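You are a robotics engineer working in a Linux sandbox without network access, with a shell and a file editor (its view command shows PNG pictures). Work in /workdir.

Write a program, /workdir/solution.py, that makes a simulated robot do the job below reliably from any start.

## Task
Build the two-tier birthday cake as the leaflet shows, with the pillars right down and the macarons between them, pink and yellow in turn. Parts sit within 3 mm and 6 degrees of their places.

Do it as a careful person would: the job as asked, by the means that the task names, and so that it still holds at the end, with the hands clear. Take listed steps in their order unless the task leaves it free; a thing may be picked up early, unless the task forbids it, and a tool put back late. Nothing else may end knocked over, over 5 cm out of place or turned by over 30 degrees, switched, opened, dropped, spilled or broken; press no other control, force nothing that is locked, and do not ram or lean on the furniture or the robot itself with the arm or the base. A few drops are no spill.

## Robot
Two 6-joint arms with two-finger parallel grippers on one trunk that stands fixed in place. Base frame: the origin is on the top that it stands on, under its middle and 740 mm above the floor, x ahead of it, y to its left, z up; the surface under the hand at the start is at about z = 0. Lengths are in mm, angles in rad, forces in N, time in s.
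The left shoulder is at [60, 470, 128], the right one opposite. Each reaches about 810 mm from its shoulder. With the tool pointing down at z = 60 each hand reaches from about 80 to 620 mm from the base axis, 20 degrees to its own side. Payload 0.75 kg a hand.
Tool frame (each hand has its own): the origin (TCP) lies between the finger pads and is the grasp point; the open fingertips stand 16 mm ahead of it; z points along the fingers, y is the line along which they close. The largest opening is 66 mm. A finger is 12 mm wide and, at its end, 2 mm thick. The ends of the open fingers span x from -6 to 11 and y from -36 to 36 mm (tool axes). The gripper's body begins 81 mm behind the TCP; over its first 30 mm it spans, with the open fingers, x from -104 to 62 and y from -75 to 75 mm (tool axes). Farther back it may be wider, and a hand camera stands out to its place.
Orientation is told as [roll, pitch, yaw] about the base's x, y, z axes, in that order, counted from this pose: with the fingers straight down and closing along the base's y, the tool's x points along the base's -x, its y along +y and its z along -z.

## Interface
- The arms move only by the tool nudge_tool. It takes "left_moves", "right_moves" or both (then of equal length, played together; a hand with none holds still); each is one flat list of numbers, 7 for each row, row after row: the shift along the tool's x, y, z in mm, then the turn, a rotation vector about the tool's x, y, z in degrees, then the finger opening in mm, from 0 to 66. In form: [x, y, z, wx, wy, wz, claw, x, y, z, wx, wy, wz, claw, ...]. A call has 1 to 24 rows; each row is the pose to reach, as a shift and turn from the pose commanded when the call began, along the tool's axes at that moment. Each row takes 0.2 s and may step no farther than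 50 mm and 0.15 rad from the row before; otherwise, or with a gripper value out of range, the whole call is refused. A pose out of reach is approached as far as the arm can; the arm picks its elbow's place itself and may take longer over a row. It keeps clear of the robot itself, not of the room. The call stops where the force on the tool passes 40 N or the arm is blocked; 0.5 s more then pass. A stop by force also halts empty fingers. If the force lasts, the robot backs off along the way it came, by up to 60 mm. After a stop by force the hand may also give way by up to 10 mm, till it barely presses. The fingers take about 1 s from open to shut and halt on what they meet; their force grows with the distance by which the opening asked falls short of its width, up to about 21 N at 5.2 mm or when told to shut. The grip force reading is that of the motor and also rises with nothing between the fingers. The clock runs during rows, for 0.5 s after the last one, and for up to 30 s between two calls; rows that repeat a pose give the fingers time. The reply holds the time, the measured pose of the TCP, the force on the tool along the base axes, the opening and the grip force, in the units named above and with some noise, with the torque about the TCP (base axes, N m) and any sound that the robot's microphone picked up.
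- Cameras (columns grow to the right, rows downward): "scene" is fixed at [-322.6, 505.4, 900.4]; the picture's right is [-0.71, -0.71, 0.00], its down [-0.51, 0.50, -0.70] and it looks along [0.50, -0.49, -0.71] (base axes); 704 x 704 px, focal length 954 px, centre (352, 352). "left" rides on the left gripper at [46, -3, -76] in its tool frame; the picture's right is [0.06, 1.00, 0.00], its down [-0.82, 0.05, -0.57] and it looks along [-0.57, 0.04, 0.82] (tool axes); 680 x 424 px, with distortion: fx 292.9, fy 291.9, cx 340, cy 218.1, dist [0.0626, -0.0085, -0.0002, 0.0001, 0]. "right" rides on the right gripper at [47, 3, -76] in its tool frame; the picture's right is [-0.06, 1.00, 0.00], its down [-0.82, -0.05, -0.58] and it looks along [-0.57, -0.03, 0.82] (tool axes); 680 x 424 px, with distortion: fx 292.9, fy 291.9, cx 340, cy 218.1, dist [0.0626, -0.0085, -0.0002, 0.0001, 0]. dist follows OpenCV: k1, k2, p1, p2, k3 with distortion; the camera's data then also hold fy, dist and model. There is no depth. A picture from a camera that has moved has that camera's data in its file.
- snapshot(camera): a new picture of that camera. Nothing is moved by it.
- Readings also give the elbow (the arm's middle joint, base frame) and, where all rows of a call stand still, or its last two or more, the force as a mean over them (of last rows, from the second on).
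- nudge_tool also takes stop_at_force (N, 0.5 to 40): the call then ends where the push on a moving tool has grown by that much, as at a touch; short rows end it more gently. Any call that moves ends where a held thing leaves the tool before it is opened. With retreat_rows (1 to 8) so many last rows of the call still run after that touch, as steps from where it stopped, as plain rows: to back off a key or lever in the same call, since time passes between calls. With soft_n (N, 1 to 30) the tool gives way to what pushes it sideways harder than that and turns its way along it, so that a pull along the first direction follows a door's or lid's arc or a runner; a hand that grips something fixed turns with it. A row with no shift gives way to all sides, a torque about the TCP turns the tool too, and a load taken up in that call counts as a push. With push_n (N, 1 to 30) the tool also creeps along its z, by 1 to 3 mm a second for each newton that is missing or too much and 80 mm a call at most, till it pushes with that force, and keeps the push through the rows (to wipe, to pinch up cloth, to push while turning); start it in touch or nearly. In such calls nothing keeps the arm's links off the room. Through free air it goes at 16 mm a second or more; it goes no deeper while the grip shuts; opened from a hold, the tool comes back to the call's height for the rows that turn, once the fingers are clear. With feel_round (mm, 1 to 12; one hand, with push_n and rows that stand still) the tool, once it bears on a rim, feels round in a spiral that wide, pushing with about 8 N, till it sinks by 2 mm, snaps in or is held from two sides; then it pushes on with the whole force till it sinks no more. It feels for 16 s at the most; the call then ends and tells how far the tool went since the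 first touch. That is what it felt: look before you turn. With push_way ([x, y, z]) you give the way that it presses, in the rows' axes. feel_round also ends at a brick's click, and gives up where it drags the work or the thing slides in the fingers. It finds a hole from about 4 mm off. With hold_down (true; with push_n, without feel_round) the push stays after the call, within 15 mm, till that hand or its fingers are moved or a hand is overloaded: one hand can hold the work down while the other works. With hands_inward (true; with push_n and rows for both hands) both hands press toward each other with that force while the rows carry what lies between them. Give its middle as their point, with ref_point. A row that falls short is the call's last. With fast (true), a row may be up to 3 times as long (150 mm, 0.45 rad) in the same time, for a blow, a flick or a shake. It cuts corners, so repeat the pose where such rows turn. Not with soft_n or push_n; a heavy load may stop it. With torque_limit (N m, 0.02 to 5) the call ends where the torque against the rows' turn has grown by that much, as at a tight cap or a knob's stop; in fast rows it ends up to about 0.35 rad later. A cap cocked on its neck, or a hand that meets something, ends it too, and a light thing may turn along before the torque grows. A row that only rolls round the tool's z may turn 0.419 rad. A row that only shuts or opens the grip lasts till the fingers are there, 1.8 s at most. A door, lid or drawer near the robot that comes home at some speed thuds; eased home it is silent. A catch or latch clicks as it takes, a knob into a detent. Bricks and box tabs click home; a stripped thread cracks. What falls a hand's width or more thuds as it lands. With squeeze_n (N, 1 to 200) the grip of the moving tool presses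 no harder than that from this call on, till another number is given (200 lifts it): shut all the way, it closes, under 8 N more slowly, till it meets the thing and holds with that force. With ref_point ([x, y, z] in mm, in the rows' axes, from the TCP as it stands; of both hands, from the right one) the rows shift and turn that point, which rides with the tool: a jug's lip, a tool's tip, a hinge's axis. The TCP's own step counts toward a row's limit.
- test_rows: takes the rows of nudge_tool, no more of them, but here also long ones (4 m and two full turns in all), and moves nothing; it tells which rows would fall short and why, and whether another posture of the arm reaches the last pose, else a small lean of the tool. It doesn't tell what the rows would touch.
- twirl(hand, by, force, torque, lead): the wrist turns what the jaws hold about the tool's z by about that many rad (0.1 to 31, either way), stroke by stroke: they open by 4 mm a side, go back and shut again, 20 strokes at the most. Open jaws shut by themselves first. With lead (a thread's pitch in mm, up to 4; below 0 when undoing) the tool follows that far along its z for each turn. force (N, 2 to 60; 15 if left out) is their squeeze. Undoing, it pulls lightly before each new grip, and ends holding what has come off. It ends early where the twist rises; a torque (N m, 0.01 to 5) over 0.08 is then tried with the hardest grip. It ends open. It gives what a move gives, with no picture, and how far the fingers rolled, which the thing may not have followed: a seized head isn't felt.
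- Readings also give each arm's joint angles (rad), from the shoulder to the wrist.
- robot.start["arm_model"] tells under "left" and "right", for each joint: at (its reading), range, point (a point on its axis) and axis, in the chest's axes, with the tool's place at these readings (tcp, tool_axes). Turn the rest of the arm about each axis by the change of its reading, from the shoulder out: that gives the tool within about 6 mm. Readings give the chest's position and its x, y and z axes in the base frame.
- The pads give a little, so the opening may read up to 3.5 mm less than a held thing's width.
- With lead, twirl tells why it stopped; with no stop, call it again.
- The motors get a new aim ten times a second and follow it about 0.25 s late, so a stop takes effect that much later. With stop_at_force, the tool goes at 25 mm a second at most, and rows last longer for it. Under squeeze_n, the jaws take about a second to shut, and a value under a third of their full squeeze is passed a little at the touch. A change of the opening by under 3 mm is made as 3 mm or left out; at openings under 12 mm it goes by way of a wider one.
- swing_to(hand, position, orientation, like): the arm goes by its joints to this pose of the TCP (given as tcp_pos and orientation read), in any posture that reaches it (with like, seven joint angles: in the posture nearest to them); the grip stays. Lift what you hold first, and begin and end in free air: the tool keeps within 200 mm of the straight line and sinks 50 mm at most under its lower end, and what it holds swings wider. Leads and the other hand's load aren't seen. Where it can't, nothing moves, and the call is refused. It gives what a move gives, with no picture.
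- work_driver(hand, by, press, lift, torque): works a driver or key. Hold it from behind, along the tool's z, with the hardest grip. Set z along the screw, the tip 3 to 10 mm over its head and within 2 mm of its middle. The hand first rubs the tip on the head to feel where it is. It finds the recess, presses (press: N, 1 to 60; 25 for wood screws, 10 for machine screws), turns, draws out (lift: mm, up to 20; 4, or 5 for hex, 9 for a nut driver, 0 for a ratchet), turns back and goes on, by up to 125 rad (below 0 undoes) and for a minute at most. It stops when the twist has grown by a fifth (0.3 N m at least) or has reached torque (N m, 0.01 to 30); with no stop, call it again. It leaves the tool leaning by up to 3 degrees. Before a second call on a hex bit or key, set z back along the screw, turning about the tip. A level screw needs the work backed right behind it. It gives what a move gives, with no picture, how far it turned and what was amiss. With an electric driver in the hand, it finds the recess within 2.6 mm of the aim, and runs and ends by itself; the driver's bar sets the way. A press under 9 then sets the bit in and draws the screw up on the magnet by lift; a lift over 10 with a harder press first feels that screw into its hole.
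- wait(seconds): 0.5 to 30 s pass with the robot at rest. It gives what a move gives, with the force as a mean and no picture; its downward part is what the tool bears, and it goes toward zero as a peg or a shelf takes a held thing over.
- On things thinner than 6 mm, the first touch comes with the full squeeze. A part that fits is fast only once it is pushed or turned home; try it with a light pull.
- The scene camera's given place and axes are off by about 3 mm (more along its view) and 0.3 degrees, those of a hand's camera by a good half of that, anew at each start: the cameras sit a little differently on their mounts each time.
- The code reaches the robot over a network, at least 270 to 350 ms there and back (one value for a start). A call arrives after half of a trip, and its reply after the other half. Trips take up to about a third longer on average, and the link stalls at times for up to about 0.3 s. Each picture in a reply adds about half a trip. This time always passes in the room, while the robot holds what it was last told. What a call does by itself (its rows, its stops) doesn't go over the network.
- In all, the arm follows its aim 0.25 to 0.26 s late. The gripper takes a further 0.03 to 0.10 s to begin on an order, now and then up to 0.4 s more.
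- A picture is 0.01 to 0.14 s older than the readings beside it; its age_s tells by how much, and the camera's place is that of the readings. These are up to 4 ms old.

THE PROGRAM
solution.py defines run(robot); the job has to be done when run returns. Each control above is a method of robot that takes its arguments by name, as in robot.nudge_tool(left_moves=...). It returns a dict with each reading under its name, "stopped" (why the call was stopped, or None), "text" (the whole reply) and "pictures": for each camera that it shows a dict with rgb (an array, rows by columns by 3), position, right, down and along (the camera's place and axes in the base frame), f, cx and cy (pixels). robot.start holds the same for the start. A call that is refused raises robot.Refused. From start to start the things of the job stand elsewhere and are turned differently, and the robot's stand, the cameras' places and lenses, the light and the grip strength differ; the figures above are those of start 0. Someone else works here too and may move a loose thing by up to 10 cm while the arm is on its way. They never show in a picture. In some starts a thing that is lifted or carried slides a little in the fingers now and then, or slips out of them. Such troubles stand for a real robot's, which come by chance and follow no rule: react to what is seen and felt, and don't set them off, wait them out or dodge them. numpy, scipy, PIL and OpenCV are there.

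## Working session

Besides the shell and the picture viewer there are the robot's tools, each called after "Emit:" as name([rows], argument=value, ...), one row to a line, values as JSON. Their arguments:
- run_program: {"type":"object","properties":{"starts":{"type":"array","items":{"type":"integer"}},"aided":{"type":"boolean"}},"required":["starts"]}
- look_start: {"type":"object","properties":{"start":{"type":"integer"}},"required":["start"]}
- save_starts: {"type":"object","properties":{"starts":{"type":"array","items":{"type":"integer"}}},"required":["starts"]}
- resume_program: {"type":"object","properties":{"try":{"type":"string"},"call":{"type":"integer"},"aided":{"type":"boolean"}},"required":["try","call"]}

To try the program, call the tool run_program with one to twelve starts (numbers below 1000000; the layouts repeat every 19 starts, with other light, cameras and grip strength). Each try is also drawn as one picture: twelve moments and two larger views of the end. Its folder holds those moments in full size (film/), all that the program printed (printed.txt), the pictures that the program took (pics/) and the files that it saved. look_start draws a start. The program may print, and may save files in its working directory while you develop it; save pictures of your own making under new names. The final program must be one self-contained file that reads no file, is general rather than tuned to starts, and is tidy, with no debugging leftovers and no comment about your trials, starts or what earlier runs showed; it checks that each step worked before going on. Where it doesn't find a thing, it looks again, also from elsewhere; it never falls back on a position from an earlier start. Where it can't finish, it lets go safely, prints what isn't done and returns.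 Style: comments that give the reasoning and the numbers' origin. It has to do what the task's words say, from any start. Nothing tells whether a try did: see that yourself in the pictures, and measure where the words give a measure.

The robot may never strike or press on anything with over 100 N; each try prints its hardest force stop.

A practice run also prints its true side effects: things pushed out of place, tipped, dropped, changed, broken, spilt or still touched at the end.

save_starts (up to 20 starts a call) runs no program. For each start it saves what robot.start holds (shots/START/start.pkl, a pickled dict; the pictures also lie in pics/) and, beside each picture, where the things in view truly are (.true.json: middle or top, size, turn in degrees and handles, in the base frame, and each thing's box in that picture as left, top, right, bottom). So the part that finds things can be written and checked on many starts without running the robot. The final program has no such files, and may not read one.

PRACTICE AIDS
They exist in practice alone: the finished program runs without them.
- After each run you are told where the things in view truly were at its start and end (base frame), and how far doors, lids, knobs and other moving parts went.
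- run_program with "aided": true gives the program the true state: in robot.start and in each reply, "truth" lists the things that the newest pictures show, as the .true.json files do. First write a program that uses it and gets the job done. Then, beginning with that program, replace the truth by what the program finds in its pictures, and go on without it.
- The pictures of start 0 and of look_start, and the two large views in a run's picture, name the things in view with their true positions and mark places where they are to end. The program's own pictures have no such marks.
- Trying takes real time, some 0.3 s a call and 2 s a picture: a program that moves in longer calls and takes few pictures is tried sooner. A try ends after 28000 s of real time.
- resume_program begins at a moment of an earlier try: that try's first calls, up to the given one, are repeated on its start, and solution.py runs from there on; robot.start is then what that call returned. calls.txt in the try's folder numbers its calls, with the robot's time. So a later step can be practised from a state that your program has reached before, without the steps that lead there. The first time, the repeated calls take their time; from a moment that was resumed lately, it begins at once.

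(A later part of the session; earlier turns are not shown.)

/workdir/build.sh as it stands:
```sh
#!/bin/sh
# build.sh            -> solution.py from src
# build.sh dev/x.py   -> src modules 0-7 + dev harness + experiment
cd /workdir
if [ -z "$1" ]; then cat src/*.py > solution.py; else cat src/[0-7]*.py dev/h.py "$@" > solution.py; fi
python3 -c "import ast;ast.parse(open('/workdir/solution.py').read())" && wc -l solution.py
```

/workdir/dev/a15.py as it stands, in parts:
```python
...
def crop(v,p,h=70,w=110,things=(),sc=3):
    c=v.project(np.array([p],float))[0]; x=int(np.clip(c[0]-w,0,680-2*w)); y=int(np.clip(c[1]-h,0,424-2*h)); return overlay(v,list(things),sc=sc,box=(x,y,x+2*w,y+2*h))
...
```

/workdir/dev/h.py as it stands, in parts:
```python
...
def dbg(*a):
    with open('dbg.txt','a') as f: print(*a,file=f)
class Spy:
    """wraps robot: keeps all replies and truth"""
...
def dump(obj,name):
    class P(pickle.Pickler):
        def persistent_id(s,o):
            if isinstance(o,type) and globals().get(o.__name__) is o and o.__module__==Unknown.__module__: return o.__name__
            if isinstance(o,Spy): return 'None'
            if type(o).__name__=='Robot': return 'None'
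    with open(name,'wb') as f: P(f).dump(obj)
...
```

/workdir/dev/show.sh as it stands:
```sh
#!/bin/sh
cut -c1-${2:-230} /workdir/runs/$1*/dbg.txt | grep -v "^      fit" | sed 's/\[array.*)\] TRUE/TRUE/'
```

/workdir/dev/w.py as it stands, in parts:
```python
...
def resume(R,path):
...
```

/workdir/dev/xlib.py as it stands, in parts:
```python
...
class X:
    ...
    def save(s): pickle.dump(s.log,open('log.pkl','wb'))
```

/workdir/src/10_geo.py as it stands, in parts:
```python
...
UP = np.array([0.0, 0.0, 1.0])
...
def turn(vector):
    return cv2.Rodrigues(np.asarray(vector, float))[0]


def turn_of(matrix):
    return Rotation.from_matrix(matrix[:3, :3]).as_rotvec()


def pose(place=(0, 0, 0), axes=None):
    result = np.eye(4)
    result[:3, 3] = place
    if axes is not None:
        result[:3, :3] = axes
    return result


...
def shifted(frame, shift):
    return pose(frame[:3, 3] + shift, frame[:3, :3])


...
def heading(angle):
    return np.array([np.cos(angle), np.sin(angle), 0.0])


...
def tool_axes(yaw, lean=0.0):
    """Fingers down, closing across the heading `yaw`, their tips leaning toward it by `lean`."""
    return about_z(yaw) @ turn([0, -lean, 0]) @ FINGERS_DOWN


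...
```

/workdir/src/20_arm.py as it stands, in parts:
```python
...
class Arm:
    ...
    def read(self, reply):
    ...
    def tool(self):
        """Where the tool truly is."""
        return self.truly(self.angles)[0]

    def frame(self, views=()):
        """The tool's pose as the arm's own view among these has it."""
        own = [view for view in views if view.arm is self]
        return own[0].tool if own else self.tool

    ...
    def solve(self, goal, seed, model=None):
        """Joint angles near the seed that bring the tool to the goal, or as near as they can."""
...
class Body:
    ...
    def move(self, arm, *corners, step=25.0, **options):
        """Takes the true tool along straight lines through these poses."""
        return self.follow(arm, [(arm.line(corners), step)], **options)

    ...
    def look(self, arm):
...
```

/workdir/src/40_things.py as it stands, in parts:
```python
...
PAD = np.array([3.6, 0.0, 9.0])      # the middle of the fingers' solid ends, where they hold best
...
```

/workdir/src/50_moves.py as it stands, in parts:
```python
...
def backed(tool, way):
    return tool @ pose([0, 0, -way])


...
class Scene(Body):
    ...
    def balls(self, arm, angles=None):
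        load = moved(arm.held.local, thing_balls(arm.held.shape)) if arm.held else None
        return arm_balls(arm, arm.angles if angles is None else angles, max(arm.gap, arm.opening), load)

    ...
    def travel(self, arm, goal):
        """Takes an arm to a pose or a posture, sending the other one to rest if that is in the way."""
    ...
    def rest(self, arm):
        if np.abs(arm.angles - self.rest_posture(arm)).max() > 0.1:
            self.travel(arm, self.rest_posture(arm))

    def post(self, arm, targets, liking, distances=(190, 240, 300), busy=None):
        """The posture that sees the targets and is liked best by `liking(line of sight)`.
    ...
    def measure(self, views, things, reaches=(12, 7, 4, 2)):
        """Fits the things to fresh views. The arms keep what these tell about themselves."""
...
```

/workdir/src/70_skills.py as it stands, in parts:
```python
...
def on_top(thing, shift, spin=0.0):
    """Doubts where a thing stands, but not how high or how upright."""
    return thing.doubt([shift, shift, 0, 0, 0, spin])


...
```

View /workdir/v/a.jpg

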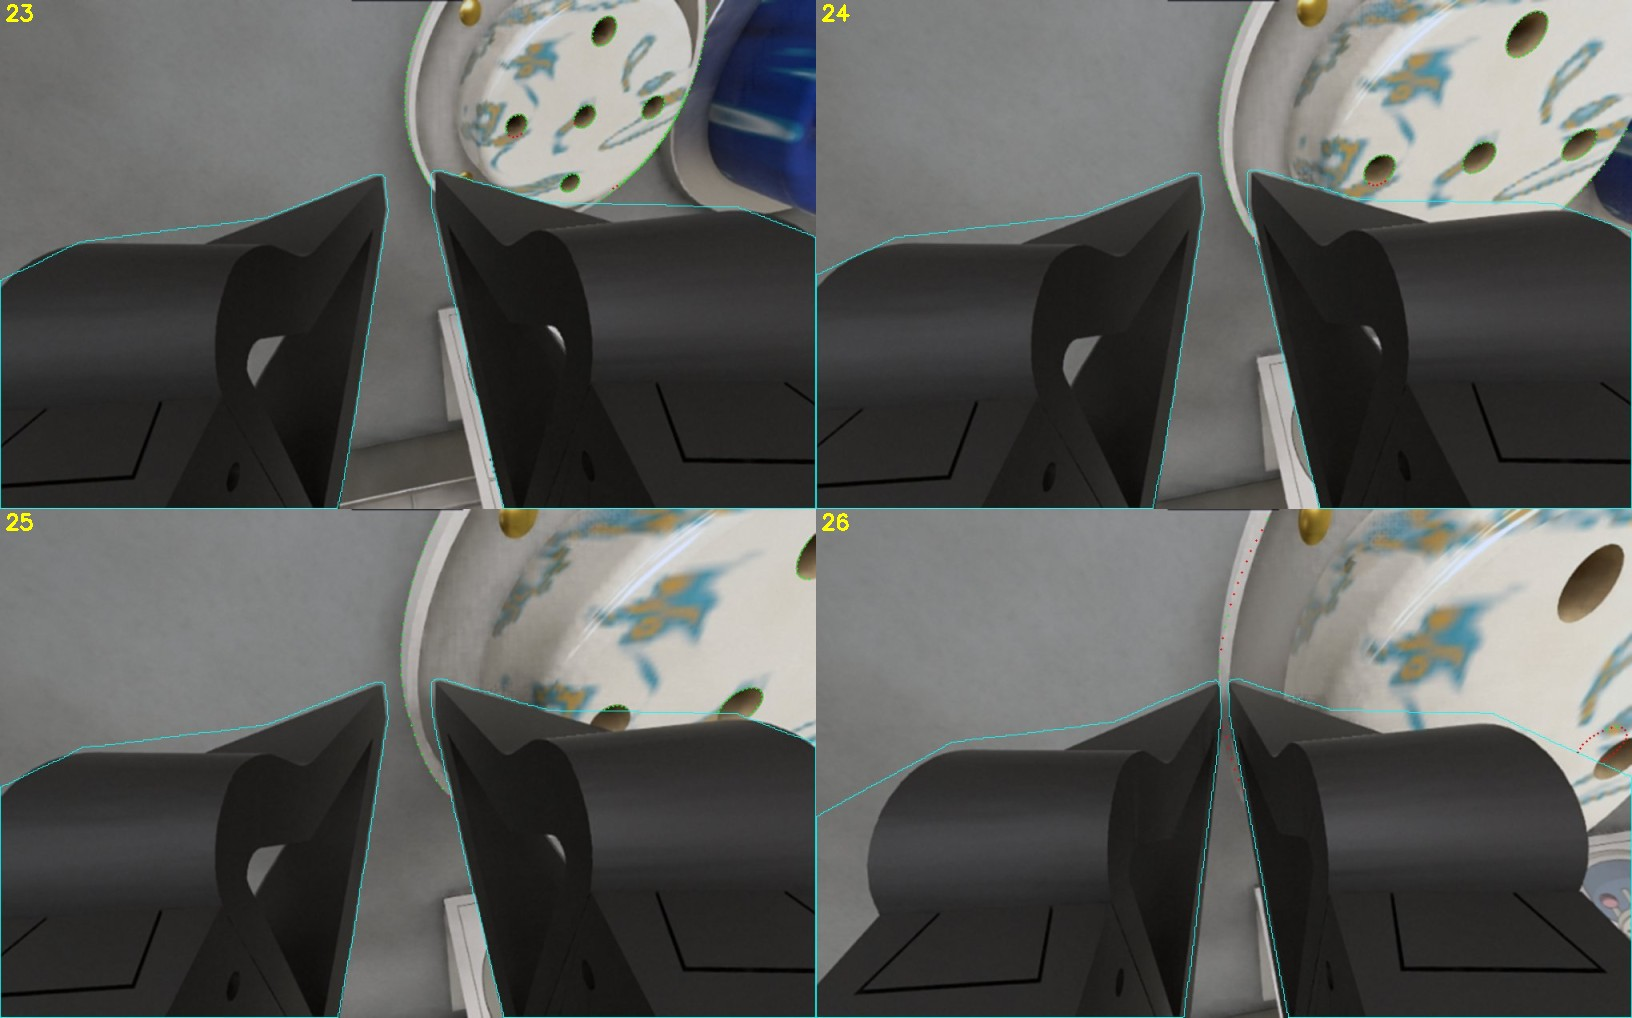

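```bash
cd /workdir/runs/012_start3 && ls . film | head -70 | tr '\n' ' '; tail -5 printed.txt | cut -c1-400; tail -12 calls.txt; python3 -c "
from PIL import Image
im=Image.open('film.png'); print(im.size)
w,h=im.size
im.crop((0,h-int(w/2)-5,w,h)).save('/workdir/v/a.png')"
```

```text
.: calls.txt dbg.txt fail.pkl film film.png fit001.jpg fit002.jpg fit003.jpg fit004.jpg fit005.jpg fit006.jpg fit007.jpg fit008.jpg fit009.jpg fit010.jpg fit011.jpg fit012.jpg fit013.jpg fit014.jpg fit015.jpg fit016.jpg fit017.jpg fit018.jpg fit019.jpg fit020.jpg fit021.jpg fit022.jpg fit023.jpg fit024.jpg fit025.jpg fit026.jpg pics printed.txt solution.py st05.pkl st06.pkl st07.pkl st08.pkl  film: 00_220s.png 01_233s.png 02_245s.png 03_259s.png 04_274s.png 05_293s.png 06_332s.png 07_350s.png 08_369s.png 09_388s.png 10_409s.png 11_411s.png 253 399.0 s nudge_tool
254 399.3 s snapshot
255 401.4 s nudge_tool
256 401.7 s snapshot
257 403.5 s nudge_tool
258 403.9 s snapshot
259 405.7 s nudge_tool
260 406.7 s nudge_tool
261 407.8 s nudge_tool
262 409.0 s nudge_tool
263 410.9 s nudge_tool
264 411.2 s snapshot
(1280, 1000)
```

View /workdir/v/a.png

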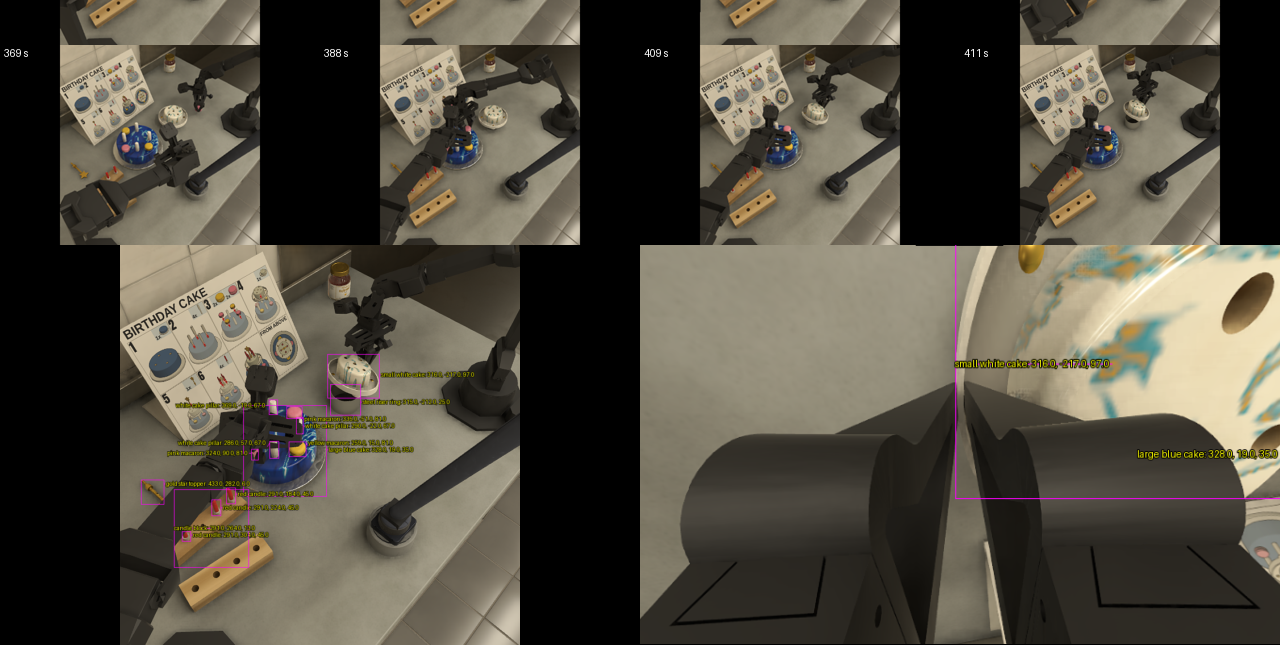

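```bash
cd /workdir && ls runs/012_start3/pics | tail -6; cat > dev/e8.py <<'EOF'
def run(robot):
    R=Spy(robot); R.n=251; S=resume(R,'/workdir/runs/012_start3/st08.pkl'); arm=S.right; thing=S.tier; L=S.left
    tilt,depth,opening,stop=map(float,open('/workdir/dev/resume.txt').read().split())
    def tr(tag):
        R.snapshot(camera='scene'); t=R.truth['small white cake'][0]; dbg(tag,'F',arm.force,'gap',arm.read_gap,'tool',arm.tool[:3,3],t['centre'],'tilt',t['tilt'],t['foot_top_z'],R.last2['text'][-100:].replace('\n',' ') if hasattr(R,'last2') else '')
    way=-np.pi/2; ax=turn(heading(way+np.pi/2)*np.radians(tilt))@tool_axes(way+np.pi/2,0)
    grip=pose(heading(way)*70.25+UP*depth-ax@[PAD[0],0,16.6],ax)
    arm.opening=opening; S.travel(arm,backed(thing.frame()@grip,100))
    q=S.post(L,[thing.place+UP*70+[0,-50,0]],lambda s:3*abs(s[0])-3*abs(s[2]),(250,300,350),np.vstack([S.balls(arm),S.balls(arm,arm.solve(thing.frame()@grip,arm.angles))]))
    if q is not None: S.travel(L,q)
    for w in (100,45,20):
        S.move(arm,backed(thing.frame()@grip,w)); S.measure([S.look(arm)],[on_top(thing,3,.03)]); tr('w%d'%w)
    for w in (12,8,4,0):
        S.move(arm,backed(thing.frame()@grip,w),step=4); tr('w%d'%w); dbg('  miss',arm.tool[:3,3]-backed(thing.frame()@grip,w)[:3,3])
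    S.look(L); S.look(arm)
    if stop==1: S.move(arm,backed(arm.tool,50)); return
    S.grip(arm,0); tr('shut'); S.look(L); S.look(arm)
    if stop==2: S.grip(arm,15); S.move(arm,backed(arm.tool,50)); return
    T=arm.tool
    for h in (5,12,25,40):
        S.move(arm,shifted(T,UP*h),step=5); tr('up%d'%h); dbg('  miss',arm.tool[:3,3]-T[:3,3]-UP*h,np.degrees(turn_of(arm.tool[:3,:3]@T[:3,:3].T)))
    S.look(L); S.look(arm); R.wait(seconds=3); tr('wait'); dump(S,'held.pkl')
EOF
echo "8 6 15 1" > dev/resume.txt; ./build.sh dev/w.py dev/e8.py
```

```text
297_right.json
297_right.png
299_right.json
299_right.png
306_right.json
306_right.png
1609 solution.py
```

Emit:
resume_program(try="012_start3", call=251, aided=true)

```text
start 3: the program crashed; ended at 402 s after 5 calls; force stops 0; side effects: none; picture: runs/013_start3/film.png
truly, at the start (base frame, mm): large blue cake middle [328.0, 19.0, 35.0], turned -87.0 degrees; white cake pillar middle [191.0, 356.0, 59.0], turned -99.0 degrees; white cake pillar middle [184.0, 312.0, 59.0], turned -99.0 degrees; white cake pillar middle [176.0, 267.0, 59.0], turned -99.0 degrees; white cake pillar middle [169.0, 223.0, 59.0], turned -99.0 degrees; pink macaron middle [94.0, -97.0, 11.0], turned -152.0 degrees; yellow macaron middle [136.0, -255.0, 11.0], turned -123.0 degrees; pink macaron middle [268.0, -364.0, 11.0], turned -86.0 degrees; yellow macaron middle [210.0, -200.0, 11.0], turned -115.0 degrees; small white cake middle [315.0, -212.0, 69.0], turned -92.0 degrees; red candle middle [290.0, 344.0, 45.0], turned -90.0 degrees; red candle middle [291.0, 304.0, 45.0], turned -90.0 degrees; red candle middle [291.0, 224.0, 45.0], turned -90.0 degrees; red candle middle [291.0, 184.0, 45.0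], turned -90.0 degrees; gold star topper middle [433.0, 282.0, 6.0], turned -87.0 degrees; steel riser ring middle [315.0, -212.0, 25.0], turned -92.0 degrees
truly, at the end (base frame, mm): large blue cake middle [328.0, 19.0, 35.0], turned -87.0 degrees; white cake pillar middle [369.0, -19.0, 67.0], turned -88.0 degrees; white cake pillar middle [290.0, -22.0, 67.0], turned -102.0 degrees; white cake pillar middle [365.0, 61.0, 67.0], turned -42.0 degrees; white cake pillar middle [286.0, 57.0, 67.0], turned -28.0 degrees; pink macaron middle [324.0, 90.0, 81.0], turned -144.0 degrees; yellow macaron middle [398.0, 24.0, 81.0], turned 4.0 degrees; pink macaron middle [334.0, -52.0, 81.0], turned -117.0 degrees; yellow macaron middle [258.0, 15.0, 81.0], turned -12.0 degrees; small white cake middle [315.0, -212.0, 69.0], turned -92.0 degrees; red candle middle [290.0, 344.0, 45.0], turned -90.0 degrees; red candle middle [291.0, 304.0, 45.0], turned -90.0 degrees; red candle middle [291.0, 224.0, 45.0], turned -90.0 degrees; gold star topper middle [433.0, 282.0, 6.0], turned -87.0 degrees; steel riser ring middle [315.0, -212.0, 25.0], turned -92.0 degrees; cake leaflet middle [594.0, -55.0, 133.0], turned -89.0 degrees
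Traceback (most recent call last):
  File "solution.py", line 1599, in run
    S.move(arm,backed(thing.frame()@grip,w)); S.measure([S.look(arm)],[on_top(thing,3,.03)]); tr('w%d'%w)
                                                                                              ~~^^^^^^^^^
  File "solution.py", line 1592, in tr
    R.snapshot(camera='scene'); t=R.truth['small white cake'][0]; dbg(tag,'F',arm.force,'gap',arm.read_gap,'tool',arm.tool[:3,3],t['centre'],'tilt',t['tilt'],t['foot_top_z'],R.last2['text'][-100:].replace('\n',' ') if hasattr(R,'last2') else '')
                                                                                                                                                                              ~~~~~~~^^^^^^^^
TypeError: 'function' object is not subscriptable
```

```bash
cd /workdir; dev/show.sh 013; ls runs/013*/pics | tail -12
```

```text
294_left.json
294_left.png
298_right.json
298_right.png
299_scene.json
299_scene.png
```

```bash
cd /workdir && python3 - <<'EOF'
s=open('dev/e8.py').read()
s=s.replace(""",R.last2['text'][-100:].replace('\\n',' ') if hasattr(R,'last2') else '')""",")")
open('dev/e8.py','w').write(s)
EOF
./build.sh dev/w.py dev/e8.py
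```

```text
1609 solution.py
```

Emit:
resume_program(try="012_start3", call=251, aided=true)

```text
start 3: the program ran to its end; ended at 418 s after 22 calls; force stops 0; side effects: none; picture: runs/014_start3/film.png
truly, at the start (base frame, mm): large blue cake middle [328.0, 19.0, 35.0], turned -87.0 degrees; white cake pillar middle [191.0, 356.0, 59.0], turned -99.0 degrees; white cake pillar middle [184.0, 312.0, 59.0], turned -99.0 degrees; white cake pillar middle [176.0, 267.0, 59.0], turned -99.0 degrees; white cake pillar middle [169.0, 223.0, 59.0], turned -99.0 degrees; pink macaron middle [94.0, -97.0, 11.0], turned -152.0 degrees; yellow macaron middle [136.0, -255.0, 11.0], turned -123.0 degrees; pink macaron middle [268.0, -364.0, 11.0], turned -86.0 degrees; yellow macaron middle [210.0, -200.0, 11.0], turned -115.0 degrees; small white cake middle [315.0, -212.0, 69.0], turned -92.0 degrees; red candle middle [290.0, 344.0, 45.0], turned -90.0 degrees; red candle middle [291.0, 304.0, 45.0], turned -90.0 degrees; red candle middle [291.0, 224.0, 45.0], turned -90.0 degrees; red candle middle [291.0, 184.0, 45.0], turned -90.0 degrees; gold star topper middle [433.0, 282.0, 6.0], turned -87.0 degrees; steel riser ring middle [315.0, -212.0, 25.0], turned -92.0 degrees
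truly, at the end (base frame, mm): large blue cake middle [328.0, 19.0, 35.0], turned -87.0 degrees; white cake pillar middle [369.0, -19.0, 67.0], turned -88.0 degrees; white cake pillar middle [290.0, -22.0, 67.0], turned -102.0 degrees; white cake pillar middle [365.0, 61.0, 67.0], turned -42.0 degrees; white cake pillar middle [286.0, 57.0, 67.0], turned -28.0 degrees; pink macaron middle [324.0, 90.0, 81.0], turned -144.0 degrees; yellow macaron middle [398.0, 24.0, 81.0], turned 4.0 degrees; pink macaron middle [334.0, -52.0, 81.0], turned -117.0 degrees; yellow macaron middle [258.0, 15.0, 81.0], turned -12.0 degrees; small white cake middle [315.0, -212.0, 69.0], turned -92.0 degrees; red candle middle [290.0, 344.0, 45.0], turned -90.0 degrees; red candle middle [291.0, 304.0, 45.0], turned -90.0 degrees; red candle middle [291.0, 224.0, 45.0], turned -90.0 degrees; gold star topper middle [433.0, 282.0, 6.0], turned -87.0 degrees; cake leaflet middle [594.0, -55.0, 133.0], turned -89.0 degrees; lid middle [640.0, -550.0, 93.0], turned -102.0 degrees
```

```bash
cd /workdir; dev/show.sh 014; ls runs/014*/pics | tail -8
```

```text
w100 F [0.5 0.5 1. ] gap 14.8 tool [ 315.84 -299.08  169.37] [315.0, -212.0, 69.0] tilt 0 [42.0, 96.0]
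w45 F [0.5 0.1 1.3] gap 14.8 tool [ 319.3  -291.34  117.25] [315.0, -212.0, 69.0] tilt 0 [42.0, 96.0]
w20 F [ 0.2 -0.4  0.7] gap 14.8 tool [ 319.29 -287.92   90.87] [315.0, -212.0, 69.0] tilt 0 [42.0, 96.0]
w12 F [0.8 0.  0.9] gap 14.8 tool [ 318.94 -287.9    83.86] [315.0, -212.0, 69.0] tilt 0 [42.0, 96.0]
  miss [-0.02 -1.16 -0.46]
w8 F [-0.2  0.7  0.3] gap 14.8 tool [ 318.66 -286.27   80.45] [315.0, -212.0, 69.0] tilt 0 [42.0, 96.0]
  miss [-0.31 -0.1   0.09]
w4 F [0.6 0.5 1.1] gap 14.8 tool [ 318.98 -285.76   77.35] [315.0, -212.0, 69.0] tilt 0 [42.0, 96.0]
  miss [-0.   -0.14  0.95]
w0 F [-0.1 -0.5  1.9] gap 14.8 tool [ 318.91 -284.73   70.91] [315.0, -212.0, 69.0] tilt 0 [42.0, 96.0]
  miss [-0.08  0.33 -1.53]
312_scene.json
312_scene.png
314_scene.json
314_scene.png
315_left.json
315_left.png
316_right.json
316_right.png
```

```bash
cd /workdir && python3 -c "
import cv2,numpy as np
a=cv2.imread('runs/014_start3/pics/315_left.png'); b=cv2.imread('runs/014_start3/pics/316_right.png')
cv2.imwrite('v/a.png',np.hstack([cv2.resize(a[20:260,200:480],None,fx=3,fy=3,interpolation=cv2.INTER_CUBIC),cv2.resize(b[:360,250:680],None,fx=2,fy=2)]))"; echo "0 6.5 13 2" > dev/resume.txt
```

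```text
(no output)
```

View /workdir/v/a.png

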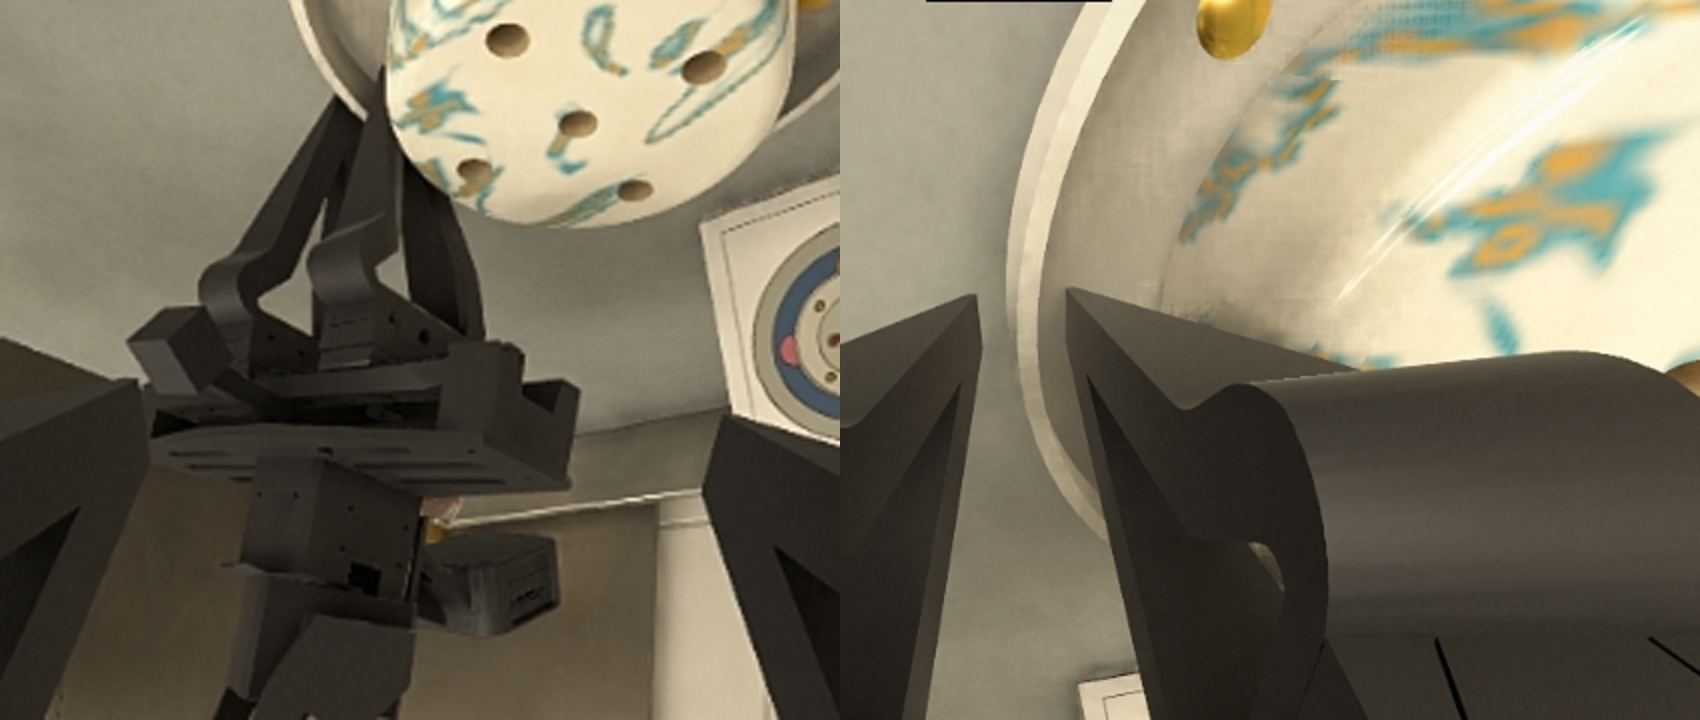

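Emit:
resume_program(try="012_start3", call=251, aided=true)

```text
start 3: the program ran to its end; ended at 422 s after 27 calls; force stops 0; side effects: none; picture: runs/015_start3/film.png
truly, at the start (base frame, mm): large blue cake middle [328.0, 19.0, 35.0], turned -87.0 degrees; white cake pillar middle [191.0, 356.0, 59.0], turned -99.0 degrees; white cake pillar middle [184.0, 312.0, 59.0], turned -99.0 degrees; white cake pillar middle [176.0, 267.0, 59.0], turned -99.0 degrees; white cake pillar middle [169.0, 223.0, 59.0], turned -99.0 degrees; pink macaron middle [94.0, -97.0, 11.0], turned -152.0 degrees; yellow macaron middle [136.0, -255.0, 11.0], turned -123.0 degrees; pink macaron middle [268.0, -364.0, 11.0], turned -86.0 degrees; yellow macaron middle [210.0, -200.0, 11.0], turned -115.0 degrees; small white cake middle [315.0, -212.0, 69.0], turned -92.0 degrees; red candle middle [290.0, 344.0, 45.0], turned -90.0 degrees; red candle middle [291.0, 304.0, 45.0], turned -90.0 degrees; red candle middle [291.0, 224.0, 45.0], turned -90.0 degrees; red candle middle [291.0, 184.0, 45.0], turned -90.0 degrees; gold star topper middle [433.0, 282.0, 6.0], turned -87.0 degrees; steel riser ring middle [315.0, -212.0, 25.0], turned -92.0 degrees
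truly, at the end (base frame, mm): large blue cake middle [328.0, 19.0, 35.0], turned -87.0 degrees; white cake pillar middle [369.0, -19.0, 67.0], turned -88.0 degrees; white cake pillar middle [290.0, -22.0, 67.0], turned -102.0 degrees; white cake pillar middle [365.0, 61.0, 67.0], turned -42.0 degrees; white cake pillar middle [286.0, 57.0, 67.0], turned -28.0 degrees; pink macaron middle [324.0, 90.0, 81.0], turned -144.0 degrees; yellow macaron middle [398.0, 24.0, 81.0], turned 4.0 degrees; pink macaron middle [334.0, -52.0, 81.0], turned -117.0 degrees; yellow macaron middle [258.0, 15.0, 81.0], turned -12.0 degrees; small white cake middle [316.0, -210.0, 69.0], turned -92.0 degrees; red candle middle [290.0, 344.0, 45.0], turned -90.0 degrees; red candle middle [291.0, 304.0, 45.0], turned -90.0 degrees; red candle middle [291.0, 224.0, 45.0], turned -90.0 degrees; gold star topper middle [433.0, 282.0, 6.0], turned -87.0 degrees; cake leaflet middle [594.0, -55.0, 133.0], turned -89.0 degrees; lid middle [640.0, -550.0, 93.0], turned -102.0 degrees
```

```bash
cd /workdir; dev/show.sh 015
```

```text
w100 F [-1.9 -1.1 -0.1] gap 12.8 tool [ 316.15 -282.23  172.  ] [315.0, -212.0, 69.0] tilt 0 [42.0, 96.0]
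w45 F [0.8 0.8 0.8] gap 12.8 tool [ 319.33 -281.65  118.81] [315.0, -212.0, 69.0] tilt 0 [42.0, 96.0]
w20 F [0.6 0.9 0. ] gap 12.8 tool [ 319.51 -283.15   92.12] [315.0, -212.0, 69.0] tilt 0 [42.0, 96.0]
w12 F [-0.2 -0.9  0.2] gap 12.8 tool [ 319.35 -283.81   85.31] [315.0, -212.0, 69.0] tilt 0 [42.0, 96.0]
  miss [ 0.14 -0.94  0.21]
w8 F [0.9 0.  0.8] gap 12.8 tool [ 318.37 -283.28   80.79] [315.0, -212.0, 69.0] tilt 0 [42.0, 96.0]
  miss [-0.84 -0.41 -0.31]
w4 F [0.1 0.6 1.4] gap 12.8 tool [ 319.2  -282.17   77.09] [315.0, -212.0, 69.0] tilt 0 [42.0, 96.0]
  miss [-0.01  0.69 -0.01]
w0 F [ 0.2 -0.3  0.6] gap 12.8 tool [ 319.43 -283.56   72.16] [315.0, -212.0, 69.0] tilt 0 [42.0, 96.0]
  miss [ 0.22 -0.69 -0.94]
shut F [0.6 0.2 3.6] gap 3.2 tool [ 318.93 -283.05   71.86] [315.0, -212.0, 69.0] tilt 0 [42.0, 96.0]
```

```bash
cd /workdir && echo "0 7 13 3" > dev/resume.txt
```

```text
(no output)
```

Emit:
resume_program(try="012_start3", call=251, aided=true)

```text
start 3: the program ran to its end; ended at 432 s after 37 calls; force stops 0; side effects: tc upper broken; tc upper is still touched; picture: runs/016_start3/film.png
truly, at the start (base frame, mm): large blue cake middle [328.0, 19.0, 35.0], turned -87.0 degrees; white cake pillar middle [191.0, 356.0, 59.0], turned -99.0 degrees; white cake pillar middle [184.0, 312.0, 59.0], turned -99.0 degrees; white cake pillar middle [176.0, 267.0, 59.0], turned -99.0 degrees; white cake pillar middle [169.0, 223.0, 59.0], turned -99.0 degrees; pink macaron middle [94.0, -97.0, 11.0], turned -152.0 degrees; yellow macaron middle [136.0, -255.0, 11.0], turned -123.0 degrees; pink macaron middle [268.0, -364.0, 11.0], turned -86.0 degrees; yellow macaron middle [210.0, -200.0, 11.0], turned -115.0 degrees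; small white cake middle [315.0, -212.0, 69.0], turned -92.0 degrees; red candle middle [290.0, 344.0, 45.0], turned -90.0 degrees; red candle middle [291.0, 304.0, 45.0], turned -90.0 degrees; red candle middle [291.0, 224.0, 45.0], turned -90.0 degrees; red candle middle [291.0, 184.0, 45.0], turned -90.0 degrees; gold star topper middle [433.0, 282.0, 6.0], turned -87.0 degrees; steel riser ring middle [315.0, -212.0, 25.0], turned -92.0 degrees
truly, at the end (base frame, mm): large blue cake middle [328.0, 19.0, 35.0], turned -87.0 degrees; white cake pillar middle [369.0, -19.0, 67.0], turned -88.0 degrees; white cake pillar middle [290.0, -22.0, 67.0], turned -102.0 degrees; white cake pillar middle [365.0, 61.0, 67.0], turned -42.0 degrees; white cake pillar middle [286.0, 57.0, 67.0], turned -28.0 degrees; pink macaron middle [324.0, 90.0, 81.0], turned -144.0 degrees; yellow macaron middle [398.0, 24.0, 81.0], turned 4.0 degrees; pink macaron middle [334.0, -52.0, 81.0], turned -117.0 degrees; yellow macaron middle [258.0, 15.0, 81.0], turned -12.0 degrees; small white cake middle [320.0, -211.0, 109.0], turned -95.0 degrees; red candle middle [290.0, 344.0, 45.0], turned -90.0 degrees; red candle middle [291.0, 304.0, 45.0], turned -90.0 degrees; red candle middle [291.0, 224.0, 45.0], turned -90.0 degrees; gold star topper middle [433.0, 282.0, 6.0], turned -87.0 degrees; steel riser ring middle [317.0, -230.0, 25.0], turned -95.0 degrees; cake leaflet middle [594.0, -55.0, 133.0], turned -89.0 degrees
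```

```bash
cd /workdir; dev/show.sh 016 | tail -12
```

```text
w0 F [0.7 1.  0.7] gap 12.8 tool [ 320.1  -282.26   74.8 ] [315.0, -212.0, 69.0] tilt 0 [42.0, 96.0]
  miss [0.98 0.5  1.2 ]
shut F [-0.3  0.3  3.1] gap 3.2 tool [ 319.91 -281.96   73.9 ] [318.0, -212.0, 69.0] tilt 0 [42.0, 97.0]
up5 F [ 0.5  0.4 -3.8] gap 3.0 tool [ 319.3  -282.18   76.38] [318.0, -212.0, 70.0] tilt 2 [40.0, 100.0]
  miss [-0.62 -0.22 -2.52] [-0.29  0.65 -0.22]
up12 F [ 0.3  0.3 -4.8] gap 2.5 tool [ 319.05 -283.32   85.32] [318.0, -213.0, 78.0] tilt 2 [48.0, 108.0]
  miss [-0.87 -1.35 -0.58] [-0.1   0.24 -0.11]
up25 F [ 0.   0.  -4.9] gap 2.2 tool [ 319.56 -282.57   97.86] [318.0, -212.0, 91.0] tilt 2 [61.0, 120.0]
  miss [-0.35 -0.6  -1.04] [-0.17  0.01  0.  ]
up40 F [-0.9  0.1 -3.7] gap 2.2 tool [ 320.06 -282.25  114.72] [319.0, -212.0, 108.0] tilt 2 [78.0, 137.0]
  miss [ 0.15 -0.28  0.82] [ 0.16 -0.19  0.  ]
wait F [-0.9  0.1 -3.7] gap 2.2 tool [ 320.06 -282.25  114.72] [320.0, -211.0, 109.0] tilt 2 [80.0, 139.0]
```

```bash
cd /workdir && ls runs/016*/pics | grep png | tail -16 | tr '\n' ' '; cat runs/016*/printed.txt | tail -3; python3 -c "
import cv2,glob,numpy as np
L=sorted(glob.glob('runs/016_start3/pics/*_left.png'))[-2:]; R=sorted(glob.glob('runs/016_start3/pics/*_right.png'))[-2:]; Sx=sorted(glob.glob('runs/016_start3/pics/*_scene.png'))[-6:]
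f=lambda p,b,s: cv2.resize(cv2.imread(p)[b[1]:b[3],b[0]:b[2]],None,fx=s,fy=s,interpolation=cv2.INTER_CUBIC)
top=np.hstack([f(p,(220,0,470,200),2) for p in L]+[f(p,(280,0,680,400),1) for p in R])
bot=np.hstack([f(p,(350,150,500,330),2) for p in Sx])
cv2.imwrite('v/a.png',np.vstack([top,bot]))"
```

```text
308_scene.png 310_scene.png 312_scene.png 314_scene.png 315_left.png 316_right.png 318_scene.png 319_left.png 320_right.png 322_scene.png 324_scene.png 326_scene.png 328_scene.png 329_left.png 330_right.png 332_scene.png 
```

View /workdir/v/a.png

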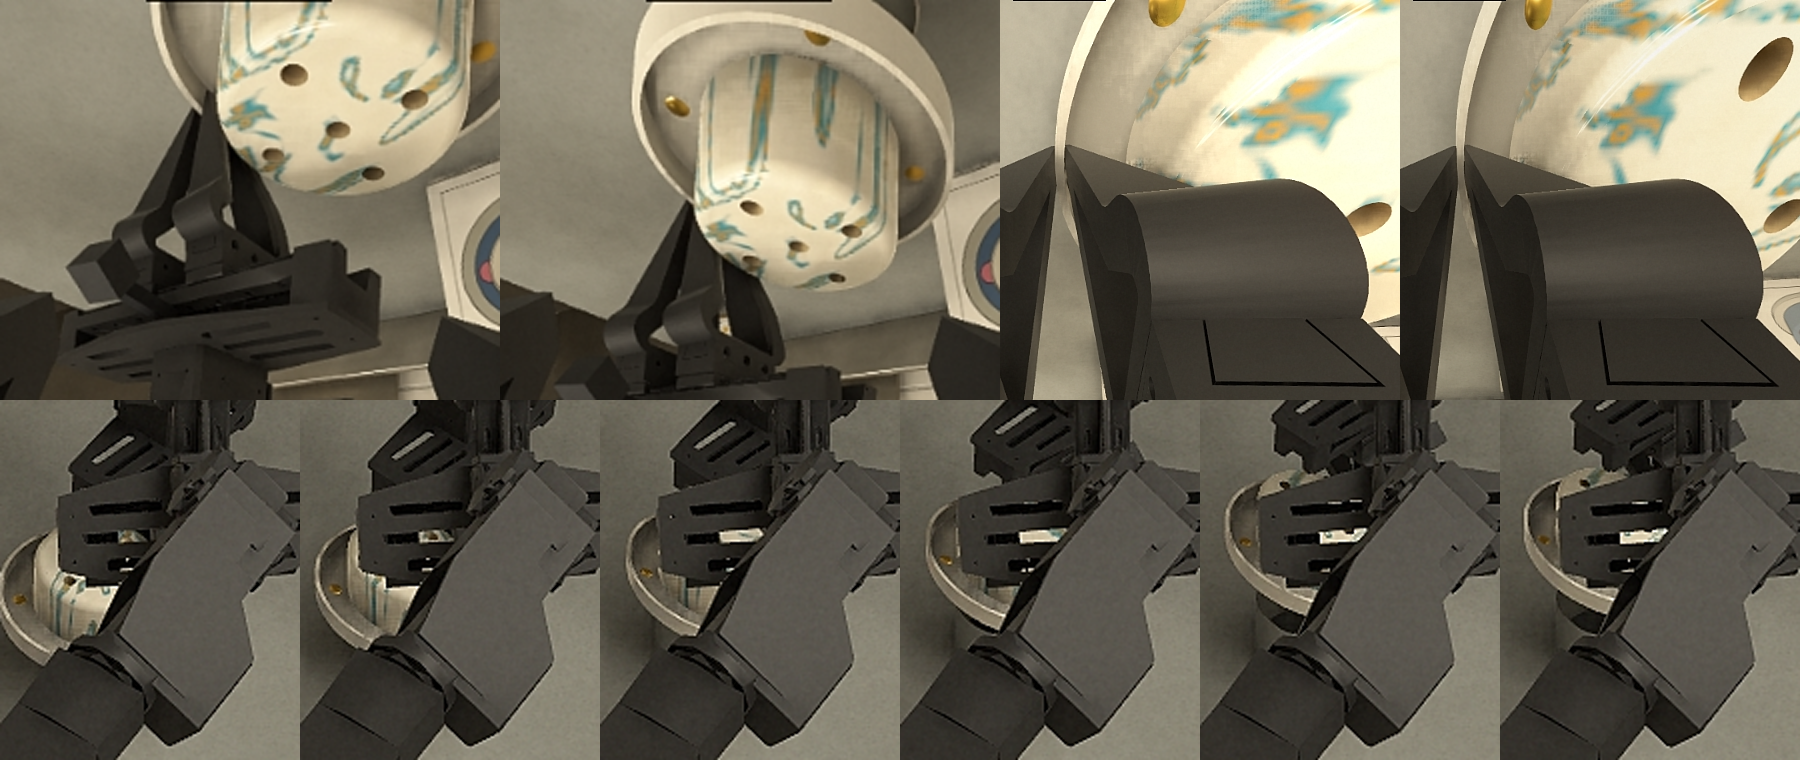

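```bash
cd /workdir && python3 - <<'EOF'
s=open('dev/e8.py').read()
s=s.replace("""    T=arm.tool
""","""    if stop==4: R.wait(seconds=8); tr('held'); return
    T=arm.tool
    if stop==5:
        for h in (5,12,5,-1):
            S.move(arm,shifted(T,UP*h),step=5); tr('up%d'%h); dbg(R.truth.get('steel riser ring'))
        S.grip(arm,12); tr('open'); S.move(arm,backed(arm.tool,50)); tr('off'); return
""")
s=s.replace("if q is not None: S.travel(L,q)","S.rest(L)").replace("    q=S.post","    #q=S.post").replace("S.look(L); S.look(arm)","pass")
s=s.replace("for w in (12,8,4,0)","for w in (8,0)")
open('dev/e8.py','w').write(s)
EOF
./build.sh dev/w.py dev/e8.py; echo "0 7 13 5" > dev/resume.txt
```

```text
1614 solution.py
```

Emit:
resume_program(try="012_start3", call=251, aided=true)

```text
start 3: the program ran to its end; ended at 427 s after 29 calls; force stops 0; side effects: tc upper broken; picture: runs/017_start3/film.png
truly, at the start (base frame, mm): large blue cake middle [328.0, 19.0, 35.0], turned -87.0 degrees; white cake pillar middle [191.0, 356.0, 59.0], turned -99.0 degrees; white cake pillar middle [184.0, 312.0, 59.0], turned -99.0 degrees; white cake pillar middle [176.0, 267.0, 59.0], turned -99.0 degrees; white cake pillar middle [169.0, 223.0, 59.0], turned -99.0 degrees; pink macaron middle [94.0, -97.0, 11.0], turned -152.0 degrees; yellow macaron middle [136.0, -255.0, 11.0], turned -123.0 degrees; pink macaron middle [268.0, -364.0, 11.0], turned -86.0 degrees; yellow macaron middle [210.0, -200.0, 11.0], turned -115.0 degrees; small white cake middle [315.0, -212.0, 69.0], turned -92.0 degrees; red candle middle [290.0, 344.0, 45.0], turned -90.0 degrees; red candle middle [291.0, 304.0, 45.0], turned -90.0 degrees; red candle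 middle [291.0, 224.0, 45.0], turned -90.0 degrees; red candle middle [291.0, 184.0, 45.0], turned -90.0 degrees; gold star topper middle [433.0, 282.0, 6.0], turned -87.0 degrees; steel riser ring middle [315.0, -212.0, 25.0], turned -92.0 degrees
truly, at the end (base frame, mm): large blue cake middle [328.0, 19.0, 35.0], turned -87.0 degrees; white cake pillar middle [369.0, -19.0, 67.0], turned -88.0 degrees; white cake pillar middle [290.0, -22.0, 67.0], turned -102.0 degrees; white cake pillar middle [365.0, 61.0, 67.0], turned -42.0 degrees; white cake pillar middle [286.0, 57.0, 67.0], turned -28.0 degrees; pink macaron middle [324.0, 90.0, 81.0], turned -144.0 degrees; yellow macaron middle [398.0, 24.0, 81.0], turned 4.0 degrees; pink macaron middle [334.0, -52.0, 81.0], turned -117.0 degrees; yellow macaron middle [258.0, 15.0, 81.0], turned -12.0 degrees; small white cake middle [325.0, -208.0, 71.0], turned -97.0 degrees; red candle middle [290.0, 344.0, 45.0], turned -90.0 degrees; red candle middle [291.0, 304.0, 45.0], turned -90.0 degrees; red candle middle [291.0, 224.0, 45.0], turned -90.0 degrees; red candle middle [291.0, 184.0, 45.0], turned -90.0 degrees; gold star topper middle [433.0, 282.0, 6.0], turned -87.0 degrees; steel riser ring middle [313.0, -229.0, 25.0], turned -92.0 degrees
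```

```bash
cd /workdir; dev/show.sh 017 | tail -14; echo "0 7 13 4" > dev/resume.txt
```

```text
  miss [ 0.38 -0.25 -0.58]
w0 F [0.5 0.1 0.8] gap 12.8 tool [ 319.02 -283.05   72.29] [315.0, -212.0, 69.0] tilt 0 [42.0, 96.0]
  miss [-0.07 -0.31 -1.31]
shut F [0.2 0.5 5. ] gap 3.2 tool [ 318.82 -282.95   72.1 ] [315.0, -213.0, 69.0] tilt 0 [42.0, 96.0]
up5 F [ 0.1  0.1 -4.2] gap 3.0 tool [ 318.1  -282.97   74.68] [315.0, -212.0, 70.0] tilt 1 [41.0, 99.0]
[{'name': 'steel riser ring', 'centre': [314.0, -227.0, 25.0], 'size': [77.0, 77.0, 50.0], 'yaw': -91.0, 'tilt': 0, 'foot_top_z': [0.0, 50.0]}]
up12 F [-0.1 -0.1 -4.5] gap 2.8 tool [ 318.45 -283.91   83.92] [315.0, -213.0, 79.0] tilt 2 [50.0, 108.0]
[{'name': 'steel riser ring', 'centre': [314.0, -229.0, 25.0], 'size': [77.0, 77.0, 50.0], 'yaw': -92.0, 'tilt': 0, 'foot_top_z': [0.0, 50.0]}]
up5 F [ 1.2 -0.3  7.2] gap 2.8 tool [ 320.38 -282.39   79.33] [317.0, -212.0, 76.0] tilt 2 [46.0, 106.0]
[{'name': 'steel riser ring', 'centre': [314.0, -229.0, 25.0], 'size': [77.0, 77.0, 50.0], 'yaw': -92.0, 'tilt': 0, 'foot_top_z': [0.0, 50.0]}]
up-1 F [ 2.2 -1.1 15. ] gap 2.8 tool [ 322.01 -282.27   76.25] [320.0, -212.0, 74.0] tilt 8 [37.0, 111.0]
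[{'name': 'steel riser ring', 'centre': [314.0, -229.0, 25.0], 'size': [77.0, 77.0, 50.0], 'yaw': -92.0, 'tilt': 0, 'foot_top_z': [0.0, 50.0]}]
open F [0.7 0.4 2. ] gap 11.8 tool [ 322.31 -282.37   76.05] [325.0, -209.0, 71.0] tilt 6 [34.0, 107.0]
off F [ 0.4 -1.  -0.6] gap 11.8 tool [ 321.47 -280.59  127.49] [325.0, -208.0, 71.0] tilt 7 [32.0, 110.0]
```

```bash
cd /workdir && ls runs/017*/ runs/017*/film | tr '\n' ' '; python3 -c "
import cv2,glob,numpy as np
im=cv2.imread('runs/017_start3/film.png'); print(im.shape)
Sx=sorted(glob.glob('runs/017_start3/pics/*_scene.png'))[-8:]
f=lambda p,b,s: cv2.resize(cv2.imread(p)[b[1]:b[3],b[0]:b[2]],None,fx=s,fy=s,interpolation=cv2.INTER_CUBIC)
T=[f(p,(330,150,490,320),2.5) for p in Sx]
M=np.vstack([np.hstack(T[:4]),np.hstack(T[4:])]); e=cv2.resize(im[600:,:],(1600,500))
cv2.imwrite('v/a.png',np.vstack([M,e]))"
```

```text
runs/017_start3/: calls.txt dbg.txt film film.png fit001.jpg fit002.jpg fit003.jpg pics printed.txt solution.py  runs/017_start3/film: 00_393s.png 01_402s.png 02_405s.png 03_410s.png 04_412s.png 05_414s.png 06_415s.png 07_417s.png 08_420s.png 09_424s.png 10_426s.png 11_427s.png (1000, 1280, 3)
```

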